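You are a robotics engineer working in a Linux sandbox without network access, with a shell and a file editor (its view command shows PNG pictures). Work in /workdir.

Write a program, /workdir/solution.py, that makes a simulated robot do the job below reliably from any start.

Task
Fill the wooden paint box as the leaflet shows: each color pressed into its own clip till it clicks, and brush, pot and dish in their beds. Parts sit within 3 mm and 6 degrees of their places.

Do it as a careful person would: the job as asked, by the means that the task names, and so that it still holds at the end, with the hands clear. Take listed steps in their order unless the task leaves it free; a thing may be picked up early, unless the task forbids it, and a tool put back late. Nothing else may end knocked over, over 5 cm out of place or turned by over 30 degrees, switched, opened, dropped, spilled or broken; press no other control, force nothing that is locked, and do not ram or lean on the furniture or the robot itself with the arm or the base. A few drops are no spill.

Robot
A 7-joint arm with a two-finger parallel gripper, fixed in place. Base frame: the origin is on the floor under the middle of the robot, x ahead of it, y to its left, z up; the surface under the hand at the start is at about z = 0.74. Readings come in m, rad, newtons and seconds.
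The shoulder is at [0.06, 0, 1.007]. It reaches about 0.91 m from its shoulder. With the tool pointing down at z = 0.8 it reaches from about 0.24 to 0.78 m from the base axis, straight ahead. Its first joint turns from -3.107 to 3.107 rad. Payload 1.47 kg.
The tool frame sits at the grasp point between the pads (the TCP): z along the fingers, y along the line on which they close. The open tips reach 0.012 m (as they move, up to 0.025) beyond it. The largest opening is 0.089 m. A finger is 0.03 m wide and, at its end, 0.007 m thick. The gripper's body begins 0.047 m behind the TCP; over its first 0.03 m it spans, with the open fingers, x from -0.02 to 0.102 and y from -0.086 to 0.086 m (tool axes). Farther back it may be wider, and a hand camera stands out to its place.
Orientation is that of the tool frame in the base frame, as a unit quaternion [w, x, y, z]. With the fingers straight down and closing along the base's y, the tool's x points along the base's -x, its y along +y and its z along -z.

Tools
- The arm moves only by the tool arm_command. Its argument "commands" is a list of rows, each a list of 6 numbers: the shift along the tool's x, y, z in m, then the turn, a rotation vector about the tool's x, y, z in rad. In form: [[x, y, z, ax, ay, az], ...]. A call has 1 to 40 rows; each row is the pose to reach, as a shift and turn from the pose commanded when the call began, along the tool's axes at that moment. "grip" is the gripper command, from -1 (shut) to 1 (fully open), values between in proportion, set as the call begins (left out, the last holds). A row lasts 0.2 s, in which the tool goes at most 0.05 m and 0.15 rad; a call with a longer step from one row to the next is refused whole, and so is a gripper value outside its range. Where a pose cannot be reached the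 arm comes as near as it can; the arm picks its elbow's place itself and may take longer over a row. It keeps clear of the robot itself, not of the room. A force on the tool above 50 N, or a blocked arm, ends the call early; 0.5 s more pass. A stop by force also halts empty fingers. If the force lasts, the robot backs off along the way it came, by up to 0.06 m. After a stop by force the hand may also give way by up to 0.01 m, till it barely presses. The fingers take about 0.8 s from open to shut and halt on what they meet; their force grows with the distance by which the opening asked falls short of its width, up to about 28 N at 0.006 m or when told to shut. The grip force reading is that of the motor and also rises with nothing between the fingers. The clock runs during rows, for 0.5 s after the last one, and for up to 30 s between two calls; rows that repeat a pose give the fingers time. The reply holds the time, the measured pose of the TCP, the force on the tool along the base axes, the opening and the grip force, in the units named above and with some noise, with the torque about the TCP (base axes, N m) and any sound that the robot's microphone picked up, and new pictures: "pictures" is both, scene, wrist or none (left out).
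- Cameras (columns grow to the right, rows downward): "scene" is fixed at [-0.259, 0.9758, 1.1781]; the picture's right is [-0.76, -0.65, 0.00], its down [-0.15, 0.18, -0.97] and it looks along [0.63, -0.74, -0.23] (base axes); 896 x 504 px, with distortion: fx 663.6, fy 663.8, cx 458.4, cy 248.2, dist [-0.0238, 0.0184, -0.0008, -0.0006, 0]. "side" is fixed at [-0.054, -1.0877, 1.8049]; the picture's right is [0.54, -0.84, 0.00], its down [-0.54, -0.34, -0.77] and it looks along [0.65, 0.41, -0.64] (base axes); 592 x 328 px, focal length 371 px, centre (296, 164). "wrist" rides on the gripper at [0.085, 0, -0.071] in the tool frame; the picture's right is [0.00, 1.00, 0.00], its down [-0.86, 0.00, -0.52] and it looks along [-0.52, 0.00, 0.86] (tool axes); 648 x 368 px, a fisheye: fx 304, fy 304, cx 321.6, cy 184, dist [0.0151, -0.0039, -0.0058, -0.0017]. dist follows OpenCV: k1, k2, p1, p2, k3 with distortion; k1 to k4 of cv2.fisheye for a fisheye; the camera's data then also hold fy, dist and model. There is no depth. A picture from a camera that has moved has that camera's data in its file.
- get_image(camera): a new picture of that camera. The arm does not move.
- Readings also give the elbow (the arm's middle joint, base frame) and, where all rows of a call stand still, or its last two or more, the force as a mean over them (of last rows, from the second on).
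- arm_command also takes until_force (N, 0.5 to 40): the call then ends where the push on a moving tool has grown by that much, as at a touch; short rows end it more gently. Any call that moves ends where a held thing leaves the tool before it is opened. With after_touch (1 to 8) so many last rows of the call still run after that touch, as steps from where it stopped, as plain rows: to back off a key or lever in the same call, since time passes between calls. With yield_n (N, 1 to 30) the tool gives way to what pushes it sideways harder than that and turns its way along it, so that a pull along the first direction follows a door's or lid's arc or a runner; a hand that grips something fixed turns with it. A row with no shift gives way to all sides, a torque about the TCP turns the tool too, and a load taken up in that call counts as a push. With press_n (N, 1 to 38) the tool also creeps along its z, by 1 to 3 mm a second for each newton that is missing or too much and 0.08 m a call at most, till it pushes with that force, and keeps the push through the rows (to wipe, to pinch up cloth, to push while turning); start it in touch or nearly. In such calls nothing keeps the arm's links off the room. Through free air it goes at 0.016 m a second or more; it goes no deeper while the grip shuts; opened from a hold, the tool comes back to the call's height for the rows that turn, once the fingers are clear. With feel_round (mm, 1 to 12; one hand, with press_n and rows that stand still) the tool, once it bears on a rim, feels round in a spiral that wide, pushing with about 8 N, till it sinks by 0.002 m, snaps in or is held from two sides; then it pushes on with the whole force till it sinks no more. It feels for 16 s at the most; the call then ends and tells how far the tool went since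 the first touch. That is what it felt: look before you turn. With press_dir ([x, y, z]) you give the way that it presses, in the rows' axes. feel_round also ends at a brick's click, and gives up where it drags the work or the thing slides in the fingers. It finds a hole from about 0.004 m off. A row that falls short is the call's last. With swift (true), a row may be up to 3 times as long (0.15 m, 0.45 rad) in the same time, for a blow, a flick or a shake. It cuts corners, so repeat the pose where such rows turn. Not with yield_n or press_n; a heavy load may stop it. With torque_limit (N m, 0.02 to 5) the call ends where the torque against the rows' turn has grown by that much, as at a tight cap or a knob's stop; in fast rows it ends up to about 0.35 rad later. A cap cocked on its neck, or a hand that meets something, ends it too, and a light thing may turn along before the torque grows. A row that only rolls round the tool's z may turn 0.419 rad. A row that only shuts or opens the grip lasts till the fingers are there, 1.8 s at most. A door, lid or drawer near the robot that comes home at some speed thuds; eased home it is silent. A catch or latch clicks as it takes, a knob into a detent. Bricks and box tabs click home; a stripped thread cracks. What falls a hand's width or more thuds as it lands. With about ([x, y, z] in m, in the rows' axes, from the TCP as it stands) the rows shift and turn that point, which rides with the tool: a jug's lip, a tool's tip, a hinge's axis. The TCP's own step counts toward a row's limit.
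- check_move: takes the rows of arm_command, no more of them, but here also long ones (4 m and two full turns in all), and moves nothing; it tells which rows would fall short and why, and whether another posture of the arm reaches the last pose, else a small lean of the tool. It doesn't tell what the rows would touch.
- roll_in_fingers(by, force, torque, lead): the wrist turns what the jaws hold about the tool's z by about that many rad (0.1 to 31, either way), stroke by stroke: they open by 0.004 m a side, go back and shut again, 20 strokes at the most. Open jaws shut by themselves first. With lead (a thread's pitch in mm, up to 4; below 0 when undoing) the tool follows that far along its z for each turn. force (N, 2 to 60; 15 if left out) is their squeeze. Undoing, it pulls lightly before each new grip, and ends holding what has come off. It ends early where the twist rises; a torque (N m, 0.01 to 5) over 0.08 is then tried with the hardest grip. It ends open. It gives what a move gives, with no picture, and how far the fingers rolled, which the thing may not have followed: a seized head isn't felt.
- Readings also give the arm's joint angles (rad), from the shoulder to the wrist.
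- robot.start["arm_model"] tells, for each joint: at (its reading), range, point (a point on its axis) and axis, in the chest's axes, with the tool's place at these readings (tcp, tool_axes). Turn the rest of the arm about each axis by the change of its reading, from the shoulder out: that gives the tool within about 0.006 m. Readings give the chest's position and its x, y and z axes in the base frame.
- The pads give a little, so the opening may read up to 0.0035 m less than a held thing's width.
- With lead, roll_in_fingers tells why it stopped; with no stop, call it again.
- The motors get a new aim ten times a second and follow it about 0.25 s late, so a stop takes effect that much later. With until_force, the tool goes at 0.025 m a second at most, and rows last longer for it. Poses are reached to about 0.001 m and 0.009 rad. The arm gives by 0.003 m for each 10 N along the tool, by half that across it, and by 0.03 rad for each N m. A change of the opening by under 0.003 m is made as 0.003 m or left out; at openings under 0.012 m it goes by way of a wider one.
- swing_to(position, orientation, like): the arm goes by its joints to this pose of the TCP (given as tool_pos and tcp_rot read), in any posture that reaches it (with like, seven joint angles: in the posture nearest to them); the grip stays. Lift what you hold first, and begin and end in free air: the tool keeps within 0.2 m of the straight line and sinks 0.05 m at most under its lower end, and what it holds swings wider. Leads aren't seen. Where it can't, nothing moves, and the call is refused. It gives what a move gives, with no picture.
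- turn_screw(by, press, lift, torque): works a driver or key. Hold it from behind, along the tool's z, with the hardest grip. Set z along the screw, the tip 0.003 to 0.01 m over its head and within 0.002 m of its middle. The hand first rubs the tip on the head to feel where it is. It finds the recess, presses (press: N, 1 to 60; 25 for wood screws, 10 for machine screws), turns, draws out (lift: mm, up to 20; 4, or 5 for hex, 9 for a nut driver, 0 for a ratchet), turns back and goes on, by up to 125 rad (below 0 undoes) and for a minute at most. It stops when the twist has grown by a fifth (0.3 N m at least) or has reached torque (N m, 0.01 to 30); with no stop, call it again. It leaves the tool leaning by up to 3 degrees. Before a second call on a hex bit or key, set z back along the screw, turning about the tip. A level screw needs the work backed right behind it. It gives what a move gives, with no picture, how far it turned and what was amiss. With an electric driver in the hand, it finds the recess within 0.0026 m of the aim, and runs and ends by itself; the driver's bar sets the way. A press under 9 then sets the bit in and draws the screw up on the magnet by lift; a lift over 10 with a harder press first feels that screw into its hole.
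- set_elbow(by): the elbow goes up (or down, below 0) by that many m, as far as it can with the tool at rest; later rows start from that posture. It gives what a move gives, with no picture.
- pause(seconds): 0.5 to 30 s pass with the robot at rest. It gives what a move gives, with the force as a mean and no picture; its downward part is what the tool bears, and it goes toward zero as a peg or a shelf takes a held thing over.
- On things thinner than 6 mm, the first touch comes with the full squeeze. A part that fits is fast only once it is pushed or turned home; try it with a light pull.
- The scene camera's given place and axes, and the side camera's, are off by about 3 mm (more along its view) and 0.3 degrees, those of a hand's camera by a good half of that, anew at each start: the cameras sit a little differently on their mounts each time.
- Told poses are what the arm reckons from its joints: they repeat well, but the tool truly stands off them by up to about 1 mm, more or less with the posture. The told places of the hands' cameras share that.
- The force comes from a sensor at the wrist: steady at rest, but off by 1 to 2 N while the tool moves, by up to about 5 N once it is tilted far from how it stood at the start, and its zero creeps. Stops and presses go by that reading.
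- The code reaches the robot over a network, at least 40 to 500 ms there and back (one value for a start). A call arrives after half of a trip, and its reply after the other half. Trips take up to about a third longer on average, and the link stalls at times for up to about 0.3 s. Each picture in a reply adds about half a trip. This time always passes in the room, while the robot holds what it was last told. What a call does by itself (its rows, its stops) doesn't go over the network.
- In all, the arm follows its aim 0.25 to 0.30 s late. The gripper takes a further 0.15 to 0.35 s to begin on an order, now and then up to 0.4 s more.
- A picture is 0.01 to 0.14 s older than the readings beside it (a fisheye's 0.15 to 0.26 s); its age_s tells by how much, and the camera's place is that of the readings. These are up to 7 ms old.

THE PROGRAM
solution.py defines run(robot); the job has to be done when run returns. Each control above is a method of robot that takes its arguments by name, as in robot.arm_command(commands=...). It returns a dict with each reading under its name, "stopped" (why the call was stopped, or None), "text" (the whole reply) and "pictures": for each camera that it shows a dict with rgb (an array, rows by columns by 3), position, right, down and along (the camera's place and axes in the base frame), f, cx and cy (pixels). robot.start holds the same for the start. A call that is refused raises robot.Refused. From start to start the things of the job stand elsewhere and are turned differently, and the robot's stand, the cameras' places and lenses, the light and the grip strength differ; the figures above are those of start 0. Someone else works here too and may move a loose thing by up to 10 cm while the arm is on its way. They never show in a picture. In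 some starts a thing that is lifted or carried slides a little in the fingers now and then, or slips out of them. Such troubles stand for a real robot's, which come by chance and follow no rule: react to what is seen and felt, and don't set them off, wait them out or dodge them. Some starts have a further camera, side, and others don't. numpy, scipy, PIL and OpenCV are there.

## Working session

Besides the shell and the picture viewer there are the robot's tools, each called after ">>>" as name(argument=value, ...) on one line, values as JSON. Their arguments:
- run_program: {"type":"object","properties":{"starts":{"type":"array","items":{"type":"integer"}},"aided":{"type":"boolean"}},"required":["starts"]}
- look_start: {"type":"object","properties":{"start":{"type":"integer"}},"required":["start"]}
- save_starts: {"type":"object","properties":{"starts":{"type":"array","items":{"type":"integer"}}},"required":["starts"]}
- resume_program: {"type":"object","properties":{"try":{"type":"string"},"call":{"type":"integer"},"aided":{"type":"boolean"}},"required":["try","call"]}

Start 0 reads:
time_s: 0.0
tool_pos: [0.4894, 0.0325, 1.0135]
tcp_rot: [0.001, 0.0, 1.0, 0.0]
contact_force: [0.0, 0.0, 0.0]
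moment: [0.0, 0.0, 0.0]
finger_gap: 0.0889
grasp_force: 0.0
joint angles: [1.555, -0.623, -1.189, 2.042, -0.585, 1.395, -2.585]
elbow: [0.106, -0.156, 1.2562]
chest position: [0.0001, -0.0001, 1.007]
chest axes: [[1.0, 0.0, 0.0], [0.0, 1.0, 0.0], [0.0, 0.0, 1.0]]
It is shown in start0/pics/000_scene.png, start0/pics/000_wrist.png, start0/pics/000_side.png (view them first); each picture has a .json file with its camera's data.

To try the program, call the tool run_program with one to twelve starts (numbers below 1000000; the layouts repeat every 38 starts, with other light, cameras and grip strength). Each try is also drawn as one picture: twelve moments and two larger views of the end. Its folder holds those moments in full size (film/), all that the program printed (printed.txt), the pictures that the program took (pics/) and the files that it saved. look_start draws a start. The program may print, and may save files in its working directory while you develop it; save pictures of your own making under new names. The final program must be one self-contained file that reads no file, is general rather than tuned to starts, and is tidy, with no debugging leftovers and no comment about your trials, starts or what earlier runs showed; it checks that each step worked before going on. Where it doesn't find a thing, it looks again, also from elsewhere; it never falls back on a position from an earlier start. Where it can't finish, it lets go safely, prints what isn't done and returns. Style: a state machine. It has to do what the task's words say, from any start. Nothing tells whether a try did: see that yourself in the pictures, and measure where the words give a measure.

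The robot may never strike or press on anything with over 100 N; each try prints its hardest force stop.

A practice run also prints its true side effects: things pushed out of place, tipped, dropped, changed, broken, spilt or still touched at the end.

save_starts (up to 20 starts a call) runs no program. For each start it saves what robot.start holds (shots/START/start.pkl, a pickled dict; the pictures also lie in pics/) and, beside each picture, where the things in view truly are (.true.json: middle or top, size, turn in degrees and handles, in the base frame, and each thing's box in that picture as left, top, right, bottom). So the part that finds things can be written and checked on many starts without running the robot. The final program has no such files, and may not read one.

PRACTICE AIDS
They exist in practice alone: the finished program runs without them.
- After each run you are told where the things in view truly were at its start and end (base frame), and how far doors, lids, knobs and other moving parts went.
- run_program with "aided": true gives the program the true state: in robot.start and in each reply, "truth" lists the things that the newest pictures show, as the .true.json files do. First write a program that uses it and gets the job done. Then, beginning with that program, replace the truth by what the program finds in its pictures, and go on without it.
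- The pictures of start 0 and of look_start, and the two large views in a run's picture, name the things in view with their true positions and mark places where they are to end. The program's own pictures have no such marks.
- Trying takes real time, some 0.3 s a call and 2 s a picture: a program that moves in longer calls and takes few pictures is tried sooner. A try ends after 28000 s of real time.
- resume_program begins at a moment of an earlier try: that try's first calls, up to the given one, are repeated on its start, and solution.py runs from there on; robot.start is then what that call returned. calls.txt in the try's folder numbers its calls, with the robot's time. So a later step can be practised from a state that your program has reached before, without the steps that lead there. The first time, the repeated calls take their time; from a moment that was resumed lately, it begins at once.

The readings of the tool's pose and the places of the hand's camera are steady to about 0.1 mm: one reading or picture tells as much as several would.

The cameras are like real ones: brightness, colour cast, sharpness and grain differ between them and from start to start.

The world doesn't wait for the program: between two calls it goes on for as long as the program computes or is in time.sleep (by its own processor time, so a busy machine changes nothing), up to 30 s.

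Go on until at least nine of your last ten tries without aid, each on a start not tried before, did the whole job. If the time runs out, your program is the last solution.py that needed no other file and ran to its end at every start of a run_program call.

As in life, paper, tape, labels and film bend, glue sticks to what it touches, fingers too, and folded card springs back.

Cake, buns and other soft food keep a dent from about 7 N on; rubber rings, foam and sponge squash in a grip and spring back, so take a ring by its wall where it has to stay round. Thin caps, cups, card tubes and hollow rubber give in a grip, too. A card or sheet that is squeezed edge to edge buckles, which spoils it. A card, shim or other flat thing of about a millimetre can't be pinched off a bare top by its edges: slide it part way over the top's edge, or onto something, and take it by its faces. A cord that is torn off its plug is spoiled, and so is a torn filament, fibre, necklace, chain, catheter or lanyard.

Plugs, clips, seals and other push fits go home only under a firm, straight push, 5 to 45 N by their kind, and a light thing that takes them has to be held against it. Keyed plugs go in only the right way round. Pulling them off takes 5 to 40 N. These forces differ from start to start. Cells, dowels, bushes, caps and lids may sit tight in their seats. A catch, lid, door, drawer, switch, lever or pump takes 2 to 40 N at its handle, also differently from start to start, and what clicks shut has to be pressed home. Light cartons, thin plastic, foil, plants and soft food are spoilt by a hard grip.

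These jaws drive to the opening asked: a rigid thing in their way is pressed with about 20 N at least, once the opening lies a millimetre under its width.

```bash
cd /workdir; ls -laR . | head -50; for f in start0/pics/*.json; do echo $f; cat $f; echo; done; nproc; free -g; python3 -c "import cv2, scipy, numpy; print(cv2.__version__, scipy.__version__, numpy.__version__)"; pip list 2>/dev/null
```

```text
.:
total 16
drwxr-xr-x  4 agent agent 4096 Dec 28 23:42 .
drwxr-xr-x 22 root  root  4096 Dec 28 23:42 ..
drwxr-xr-x  2 agent agent 4096 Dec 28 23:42 pics
drwxr-xr-x  3 agent agent 4096 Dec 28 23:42 start0

./pics:
total 8
drwxr-xr-x 2 agent agent 4096 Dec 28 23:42 .
drwxr-xr-x 4 agent agent 4096 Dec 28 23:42 ..

./start0:
total 12
drwxr-xr-x 3 agent agent 4096 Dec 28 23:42 .
drwxr-xr-x 4 agent agent 4096 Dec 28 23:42 ..
drwxr-xr-x 2 agent agent 4096 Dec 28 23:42 pics

./start0/pics:
total 1508
drwxr-xr-x 2 agent agent   4096 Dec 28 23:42 .
drwxr-xr-x 3 agent agent   4096 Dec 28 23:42 ..
-rw-r--r-- 1 agent agent    278 Jan  1  1970 000_scene.json
-rw-r--r-- 1 agent agent 684757 Jan  1  1970 000_scene.png
-rw-r--r-- 1 agent agent    197 Jan  1  1970 000_side.json
-rw-r--r-- 1 agent agent 414165 Jan  1  1970 000_side.png
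-rw-r--r-- 1 agent agent    275 Jan  1  1970 000_wrist.json
-rw-r--r-- 1 agent agent 416527 Jan  1  1970 000_wrist.png
start0/pics/000_scene.json
{"position": [-0.259, 0.9758, 1.1781], "right": [-0.7631, -0.6463, 0.0], "down": [-0.1489, 0.1758, -0.9731], "along": [0.629, -0.7425, -0.2304], "f": 663.6, "cx": 458.4, "cy": 248.2, "fy": 663.8, "dist": [-0.0238, 0.0184, -0.0008, -0.0006, 0], "model": "radial", "age_s": 0.115}
start0/pics/000_side.json
{"position": [-0.054, -1.0877, 1.8049], "right": [0.5377, -0.8432, 0.0], "down": [-0.536, -0.3418, -0.7719], "along": [0.6508, 0.415, -0.6357], "f": 370.6, "cx": 296.0, "cy": 164.0, "age_s": 0.103}
start0/pics/000_wrist.json
{"position": [0.4049, 0.0306, 1.0841], "right": [-0.0004, 1.0, -0.0008], "down": [0.8543, 0.0008, 0.5197], "along": [0.5197, -0.0005, -0.8543], "f": 304.0, "cx": 321.6, "cy": 184.0, "fy": 304.0, "dist": [0.0151, -0.0039, -0.0058, -0.0017], "model": "fisheye", "age_s": 0.181}
2
               total        used        free      shared  buff/cache   available
Mem:               3           0           3           0           0           3
Swap:              0           0           0
4.12.0 1.16.1 2.3.5
```

View /workdir/start0/pics/000_scene.png

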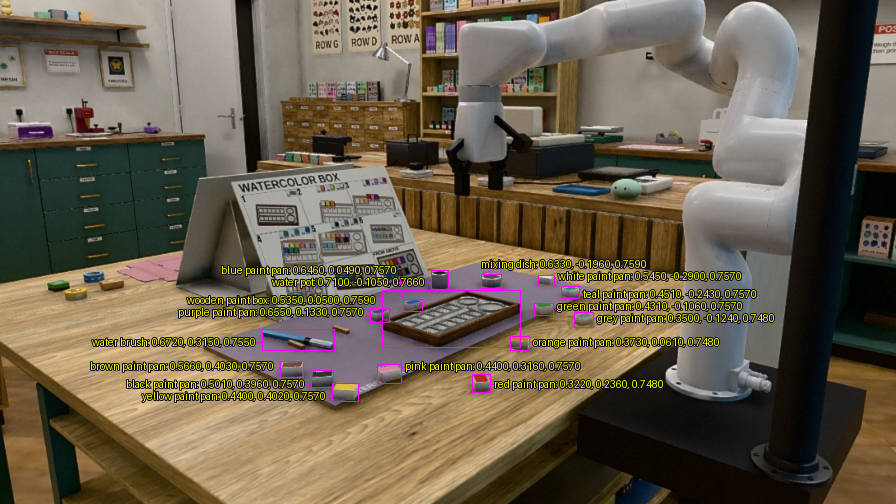

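View /workdir/start0/pics/000_wrist.png

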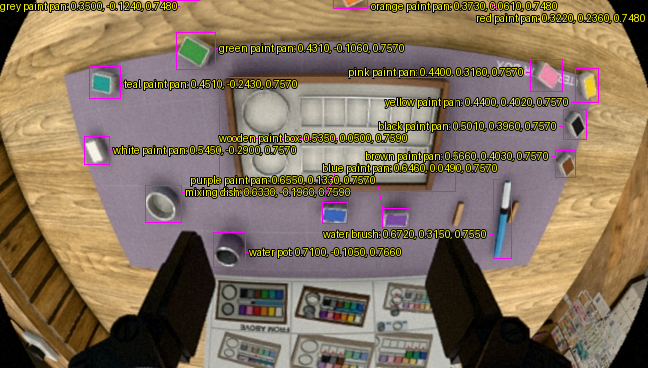

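View /workdir/start0/pics/000_side.png

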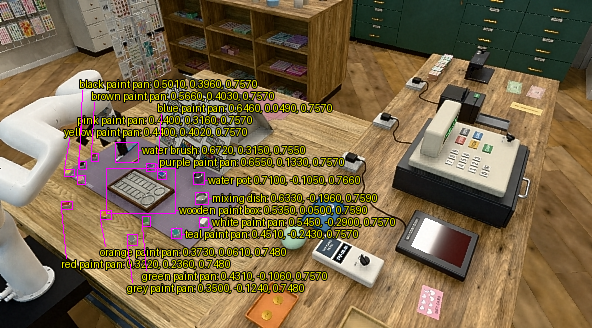

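>>> save_starts(starts=[0,1,2,3,4,5,6,7,8,9,10,11,12,13,14,15,16,17,18,19])

```text
shots/0: start.pkl, pics/000_scene.true.json, pics/000_wrist.true.json, pics/000_side.true.json
shots/1: start.pkl, pics/000_scene.true.json, pics/000_wrist.true.json, pics/000_side.true.json
shots/2: start.pkl, pics/000_scene.true.json, pics/000_wrist.true.json, pics/000_side.true.json
shots/3: start.pkl, pics/000_scene.true.json, pics/000_wrist.true.json, pics/000_side.true.json
shots/4: start.pkl, pics/000_scene.true.json, pics/000_wrist.true.json, pics/000_side.true.json
shots/5: start.pkl, pics/000_scene.true.json, pics/000_wrist.true.json, pics/000_side.true.json
shots/6: start.pkl, pics/000_scene.true.json, pics/000_wrist.true.json, pics/000_side.true.json
shots/7: start.pkl, pics/000_scene.true.json, pics/000_wrist.true.json, pics/000_side.true.json
shots/8: start.pkl, pics/000_scene.true.json, pics/000_wrist.true.json, pics/000_side.true.json
shots/9: start.pkl, pics/000_scene.true.json, pics/000_wrist.true.json, pics/000_side.true.json
shots/10: start.pkl, pics/000_scene.true.json, pics/000_wrist.true.json, pics/000_side.true.json
shots/11: start.pkl, pics/000_scene.true.json, pics/000_wrist.true.json, pics/000_side.true.json
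shots/12: start.pkl, pics/000_scene.true.json, pics/000_wrist.true.json, pics/000_side.true.json
shots/13: start.pkl, pics/000_scene.true.json, pics/000_wrist.true.json, pics/000_side.true.json
shots/14: start.pkl, pics/000_scene.true.json, pics/000_wrist.true.json, pics/000_side.true.json
shots/15: start.pkl, pics/000_scene.true.json, pics/000_wrist.true.json, pics/000_side.true.json
shots/16: start.pkl, pics/000_scene.true.json, pics/000_wrist.true.json, pics/000_side.true.json
shots/17: start.pkl, pics/000_scene.true.json, pics/000_wrist.true.json, pics/000_side.true.json
shots/18: start.pkl, pics/000_scene.true.json, pics/000_wrist.true.json, pics/000_side.true.json
shots/19: start.pkl, pics/000_scene.true.json, pics/000_wrist.true.json, pics/000_side.true.json
```

>>> look_start(start=1)

```text
time_s: 0.0
tool_pos: [0.2608, 0.3536, 1.0433]
tcp_rot: [0.0, 0.0, 1.0, 0.0]
contact_force: [0.0, 0.0, 0.0]
moment: [0.0, 0.0, 0.0]
finger_gap: 0.0889
grasp_force: 0.1
joint angles: [1.063, -0.244, -0.007, 2.079, -0.002, 1.309, -2.086]
elbow: [0.0509, -0.018, 1.3042]
chest position: [-0.0001, -0.0001, 1.0071]
chest axes: [[1.0, 0.0, 0.0], [0.0, 1.0, 0.0], [0.0, 0.0, 1.0]]
pictures: runs/002_start1/pics/000_scene.png, runs/002_start1/pics/000_wrist.png, runs/002_start1/pics/000_side.png
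```

>>> save_starts(starts=[20,21,22,23,24,25,26,27,28,29,30,31,32,33,34,35,36,37])

```text
shots/20: start.pkl, pics/000_scene.true.json, pics/000_wrist.true.json, pics/000_side.true.json
shots/21: start.pkl, pics/000_scene.true.json, pics/000_wrist.true.json, pics/000_side.true.json
shots/22: start.pkl, pics/000_scene.true.json, pics/000_wrist.true.json, pics/000_side.true.json
shots/23: start.pkl, pics/000_scene.true.json, pics/000_wrist.true.json, pics/000_side.true.json
shots/24: start.pkl, pics/000_scene.true.json, pics/000_wrist.true.json, pics/000_side.true.json
shots/25: start.pkl, pics/000_scene.true.json, pics/000_wrist.true.json, pics/000_side.true.json
shots/26: start.pkl, pics/000_scene.true.json, pics/000_wrist.true.json, pics/000_side.true.json
shots/27: start.pkl, pics/000_scene.true.json, pics/000_wrist.true.json, pics/000_side.true.json
shots/28: start.pkl, pics/000_scene.true.json, pics/000_wrist.true.json, pics/000_side.true.json
shots/29: start.pkl, pics/000_scene.true.json, pics/000_wrist.true.json, pics/000_side.true.json
shots/30: start.pkl, pics/000_scene.true.json, pics/000_wrist.true.json, pics/000_side.true.json
shots/31: start.pkl, pics/000_scene.true.json, pics/000_wrist.true.json, pics/000_side.true.json
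shots/32: start.pkl, pics/000_scene.true.json, pics/000_wrist.true.json, pics/000_side.true.json
shots/33: start.pkl, pics/000_scene.true.json, pics/000_wrist.true.json, pics/000_side.true.json
shots/34: start.pkl, pics/000_scene.true.json, pics/000_wrist.true.json, pics/000_side.true.json
shots/35: start.pkl, pics/000_scene.true.json, pics/000_wrist.true.json, pics/000_side.true.json
shots/36: start.pkl, pics/000_scene.true.json, pics/000_wrist.true.json, pics/000_side.true.json
shots/37: start.pkl, pics/000_scene.true.json, pics/000_wrist.true.json, pics/000_side.true.json
```

```bash
cd /workdir; ls -R shots/0; cat shots/0/pics/000_wrist.true.json; python3 -c "
import pickle
s=pickle.load(open('shots/0/start.pkl','rb'))
for k,v in s.items():
    if k=='pictures':
        for c,p in v.items():
            print(c,{a:(b if a!='rgb' else b.shape) for a,b in p.items()})
    else: print(k,repr(v))
"
```

```text
shots/0:
pics
start.pkl

shots/0/pics:
000_scene.json
000_scene.png
000_scene.true.json
000_side.json
000_side.png
000_side.true.json
000_wrist.json
000_wrist.png
000_wrist.true.json
{"time_s": 0.0, "things": [{"name": "water pot", "centre": [0.71, -0.105, 0.766], "size": [0.038, 0.038, 0.034], "yaw": 35.0, "tilt": 0, "foot_top_z": [0.749, 0.783], "box": [213, 232, 245, 267]}, {"name": "mixing dish", "centre": [0.633, -0.196, 0.759], "size": [0.048, 0.048, 0.02], "yaw": -48.0, "tilt": 0, "foot_top_z": [0.749, 0.769], "box": [145, 185, 181, 222]}, {"name": "water brush", "centre": [0.672, 0.315, 0.755], "size": [0.152, 0.012, 0.012], "yaw": -166.0, "tilt": 90, "foot_top_z": [0.749, 0.761], "box": [493, 179, 511, 258]}, {"name": "white paint pan", "centre": [0.545, -0.29, 0.757], "size": [0.022, 0.032, 0.016], "yaw": 100.0, "tilt": 0, "foot_top_z": [0.749, 0.765], "box":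 [84, 136, 109, 164]}, {"name": "yellow paint pan", "centre": [0.44, 0.402, 0.757], "size": [0.022, 0.032, 0.016], "yaw": -57.0, "tilt": 0, "foot_top_z": [0.749, 0.765], "box": [575, 68, 598, 102]}, {"name": "orange paint pan", "centre": [0.373, 0.061, 0.748], "size": [0.022, 0.032, 0.016], "yaw": -62.0, "tilt": 0, "foot_top_z": [0.74, 0.756], "box": [333, -28, 367, 8]}, {"name": "red paint pan", "centre": [0.322, 0.236, 0.748], "size": [0.022, 0.032, 0.016], "yaw": 49.0, "tilt": 0, "foot_top_z": [0.74, 0.756], "box": [477, -54, 525, -8]}, {"name": "pink paint pan", "centre": [0.44, 0.316, 0.757], "size": [0.022, 0.032, 0.016], "yaw": -21.0, "tilt": 0, "foot_top_z": [0.749, 0.765], "box": [530, 59, 562, 91]}, {"name": "purple paint pan", "centre": [0.655, 0.133, 0.757], "size": [0.022, 0.032, 0.016], "yaw": 179.0, "tilt": 0, "foot_top_z": [0.749, 0.765], "box": [382, 208, 409, 227]}, {"name": "blue paint pan", "centre": [0.646, 0.049, 0.757], "size": [0.022, 0.032, 0.016], "yaw": 173.0, "tilt": 0, "foot_top_z": [0.749, 0.765], "box": [322, 202, 347, 223]}, {"name": "teal paint pan", "centre": [0.451, -0.243, 0.757], "size": [0.022, 0.032, 0.016], "yaw": 161.0, "tilt": 0, "foot_top_z": [0.749, 0.765], "box": [89, 66, 120, 98]}, {"name": "green paint pan", "centre": [0.431, -0.106, 0.757], "size": [0.022, 0.032, 0.016], "yaw": -35.0, "tilt": 0, "foot_top_z": [0.749, 0.765], "box": [176, 32, 215, 69]}, {"name": "brown paint pan", "centre": [0.566, 0.403, 0.757], "size": [0.022, 0.032, 0.016], "yaw": -43.0, "tilt": 0, "foot_top_z": [0.749, 0.765], "box": [555, 150, 575, 177]}, {"name": "grey paint pan", "centre": [0.35, -0.124, 0.748], "size": [0.022, 0.032, 0.016], "yaw": 166.0, "tilt": 0, "foot_top_z": [0.74, 0.756], "box": [159, -34, 199, 0]}, {"name": "black paint pan",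 "centre": [0.501, 0.396, 0.757], "size": [0.022, 0.032, 0.016], "yaw": 140.0, "tilt": 0, "foot_top_z": [0.749, 0.765], "box": [563, 109, 586, 139]}, {"name": "wooden paint box", "centre": [0.535, 0.05, 0.759], "size": [0.246, 0.14, 0.02], "yaw": -90.0, "tilt": 0, "foot_top_z": [0.749, 0.769], "box": [219, 77, 455, 191]}]}stopped None
text 'time_s: 0.0\ntool_pos: [0.4894, 0.0325, 1.0135]\ntcp_rot: [0.001, 0.0, 1.0, 0.0]\ncontact_force: [0.0, 0.0, 0.0]\nmoment: [0.0, 0.0, 0.0]\nfinger_gap: 0.0889\ngrasp_force: 0.0\njoint angles: [1.555, -0.623, -1.189, 2.042, -0.585, 1.395, -2.585]\nelbow: [0.106, -0.156, 1.2562]\nchest position: [0.0001, -0.0001, 1.007]\nchest axes: [[1.0, 0.0, 0.0], [0.0, 1.0, 0.0], [0.0, 0.0, 1.0]]'
time_s 0.0
tool_pos [0.4894, 0.0325, 1.0135]
tcp_rot [0.001, 0.0, 1.0, 0.0]
contact_force [0.0, 0.0, 0.0]
moment [0.0, 0.0, 0.0]
finger_gap 0.0889
grasp_force 0.0
joint angles [1.555, -0.623, -1.189, 2.042, -0.585, 1.395, -2.585]
elbow [0.106, -0.156, 1.2562]
chest position [0.0001, -0.0001, 1.007]
chest axes [[1.0, 0.0, 0.0], [0.0, 1.0, 0.0], [0.0, 0.0, 1.0]]
scene {'position': array([-0.259 ,  0.9758,  1.1781]), 'right': array([-0.7631, -0.6463,  0.    ]), 'down': array([-0.1489,  0.1758, -0.9731]), 'along': array([ 0.629 , -0.7425, -0.2304]), 'f': 663.6, 'cx': 458.4, 'cy': 248.2, 'fy': 663.8, 'dist': array([-0.0238,  0.0184, -0.0008, -0.0006,  0.    ]), 'model': 'radial', 'age_s': 0.115, 'rgb': (504, 896, 3)}
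wrist {'position': array([0.4049, 0.0306, 1.0841]), 'right': array([-4.e-04,  1.e+00, -8.e-04]), 'down': array([8.543e-01, 8.000e-04, 5.197e-01]), 'along': array([ 5.197e-01, -5.000e-04, -8.543e-01]), 'f': 304.0, 'cx': 321.6, 'cy': 184.0, 'fy': 304.0, 'dist': array([ 0.0151, -0.0039, -0.0058, -0.0017]), 'model': 'fisheye', 'age_s': 0.181, 'rgb': (368, 648, 3)}
side {'position': array([-0.054 , -1.0877,  1.8049]), 'right': array([ 0.5377, -0.8432,  0.    ]), 'down': array([-0.536 , -0.3418, -0.7719]), 'along': array([ 0.6508,  0.415 , -0.6357]), 'f': 370.6, 'cx': 296.0, 'cy': 164.0, 'age_s': 0.103, 'rgb': (328, 592, 3)}
arm_model {'at': [1.55439, -0.62326, -1.18874, 2.04186, -0.58399, 1.39434, -2.58448], 'range': [[-3.05433, 3.05433], [-2.02458, 2.05949], [-3.05433, 3.05433], [-0.05236, 3.15905], [-3.05433, 3.05433], [-1.65806, 3.10669], [-3.05433, 3.05433]], 'point': [[0.06, 0.0, 0.0], [0.06, 0.0, 0.0], [0.0572, -0.171, 0.2379], [0.1062, -0.1559, 0.2493], [0.4245, -0.0076, 0.2533], [0.4245, -0.0076, 0.2533], [0.4891, 0.0325, 0.1563]], 'axis': [[0.0, 0.0, 1.0], [-0.9999, 0.0164, 0.0], [-0.0096, -0.5836, 0.812], [-0.3605, 0.7594, 0.5416], [0.8355, 0.5211, -0.1746], [-0.5295, 0.8483, -0.0016], [0.0017, -0.0008, -1.0]], 'slides': [False, False, False, False, False, False, False], 'tcp': [0.4894, 0.0324, 0.0065], 'tool_axes': [[-1.0, -0.0008, -0.0017], [-0.0008, 1.0, -0.0008], [0.0017, -0.0008, -1.0]]}
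```

View /workdir/runs/002_start1/pics/000_scene.png

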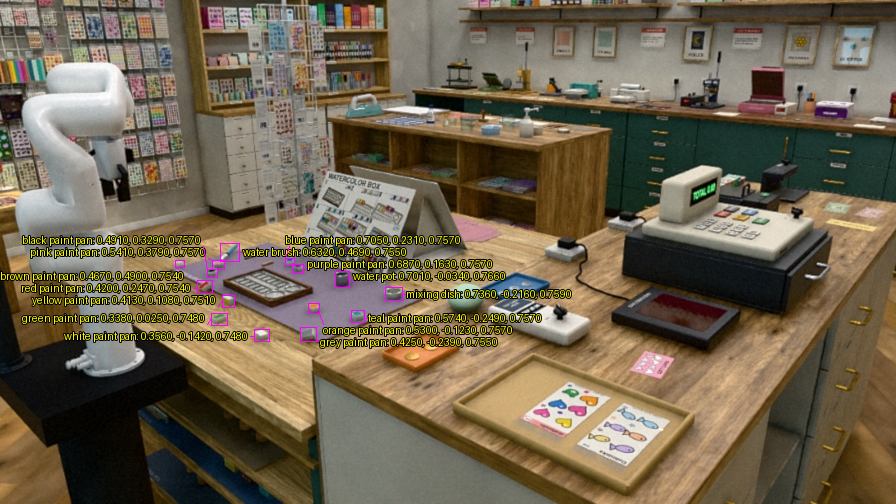

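View /workdir/runs/002_start1/pics/000_wrist.png

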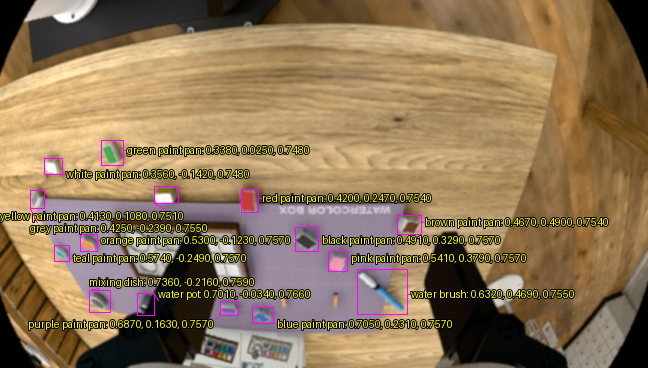

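```bash
cd /workdir; cat > tab.py <<'E'
import json,pickle,glob,numpy as np
for s in range(38):
    T={}
    for f in glob.glob(f'shots/{s}/pics/*.true.json'):
        for t in json.load(open(f))['things']: T[t['name']]=t
    st=pickle.load(open(f'shots/{s}/start.pkl','rb'))
    print('==',s,len(T),st['tool_pos'],st['chest position'],[k for k in('scene','side','wrist') if k in st], st['scene']['position'], st['wrist']['f'],st['wrist']['rgb'].shape,st['scene']['rgb'].shape)
    for n in ['wooden paint box','water brush','water pot','mixing dish']:
        t=T.get(n)
        if t: print('   ',n,t['centre'],t['size'],t['yaw'],t['tilt'],t['foot_top_z'])
    P=np.array([t['centre'] for n,t in T.items() if 'pan' in n])
    print('    pans',len(P),P.min(0),P.max(0),[ (n.split()[0],t['tilt']) for n,t in T.items() if 'pan' in n and t['tilt']>0], set(tuple(t['size']) for n,t in T.items() if 'pan' in n), [n for n in T if 'pan' not in n and n not in ['wooden paint box','water brush','water pot','mixing dish']])
E
python3 tab.py
```

```text
Traceback (most recent call last):
  File "/workdir/tab.py", line 7, in <module>
    print('==',s,len(T),st['tool_pos'],st['chest position'],[k for k in('scene','side','wrist') if k in st], st['scene']['position'], st['wrist']['f'],st['wrist']['rgb'].shape,st['scene']['rgb'].shape)
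                                                                                                             ~~^^^^^^^^^
KeyError: 'scene'
```

```bash
cd /workdir; mkdir -p v; cat > m.py <<'E'
import cv2,numpy as np,sys
def mont(files,out,cols,scale=1.0):
    ims=[cv2.imread(f) for f in files]
    ims=[cv2.resize(i,None,fx=scale,fy=scale,interpolation=cv2.INTER_CUBIC if scale>1 else cv2.INTER_AREA) for i in ims]
    h=max(i.shape[0] for i in ims);w=max(i.shape[1] for i in ims)
    rows=(len(ims)+cols-1)//cols
    M=np.zeros((rows*h,cols*w,3),np.uint8)
    for k,i in enumerate(ims):
        M[k//cols*h:k//cols*h+i.shape[0],k%cols*w:k%cols*w+i.shape[1]]=i
    cv2.imwrite(out,M)
if __name__=='__main__':
    mont(sys.argv[4:],sys.argv[1],int(sys.argv[2]),float(sys.argv[3]))
E
python3 m.py v/a.png 3 1 shots/{0,1,2,3,4,5,6,7,8,9,10,11}/pics/000_wrist.png; python3 m.py v/b.png 1 2.5 shots/0/pics/000_wrist.png
```

```text
(no output)
```

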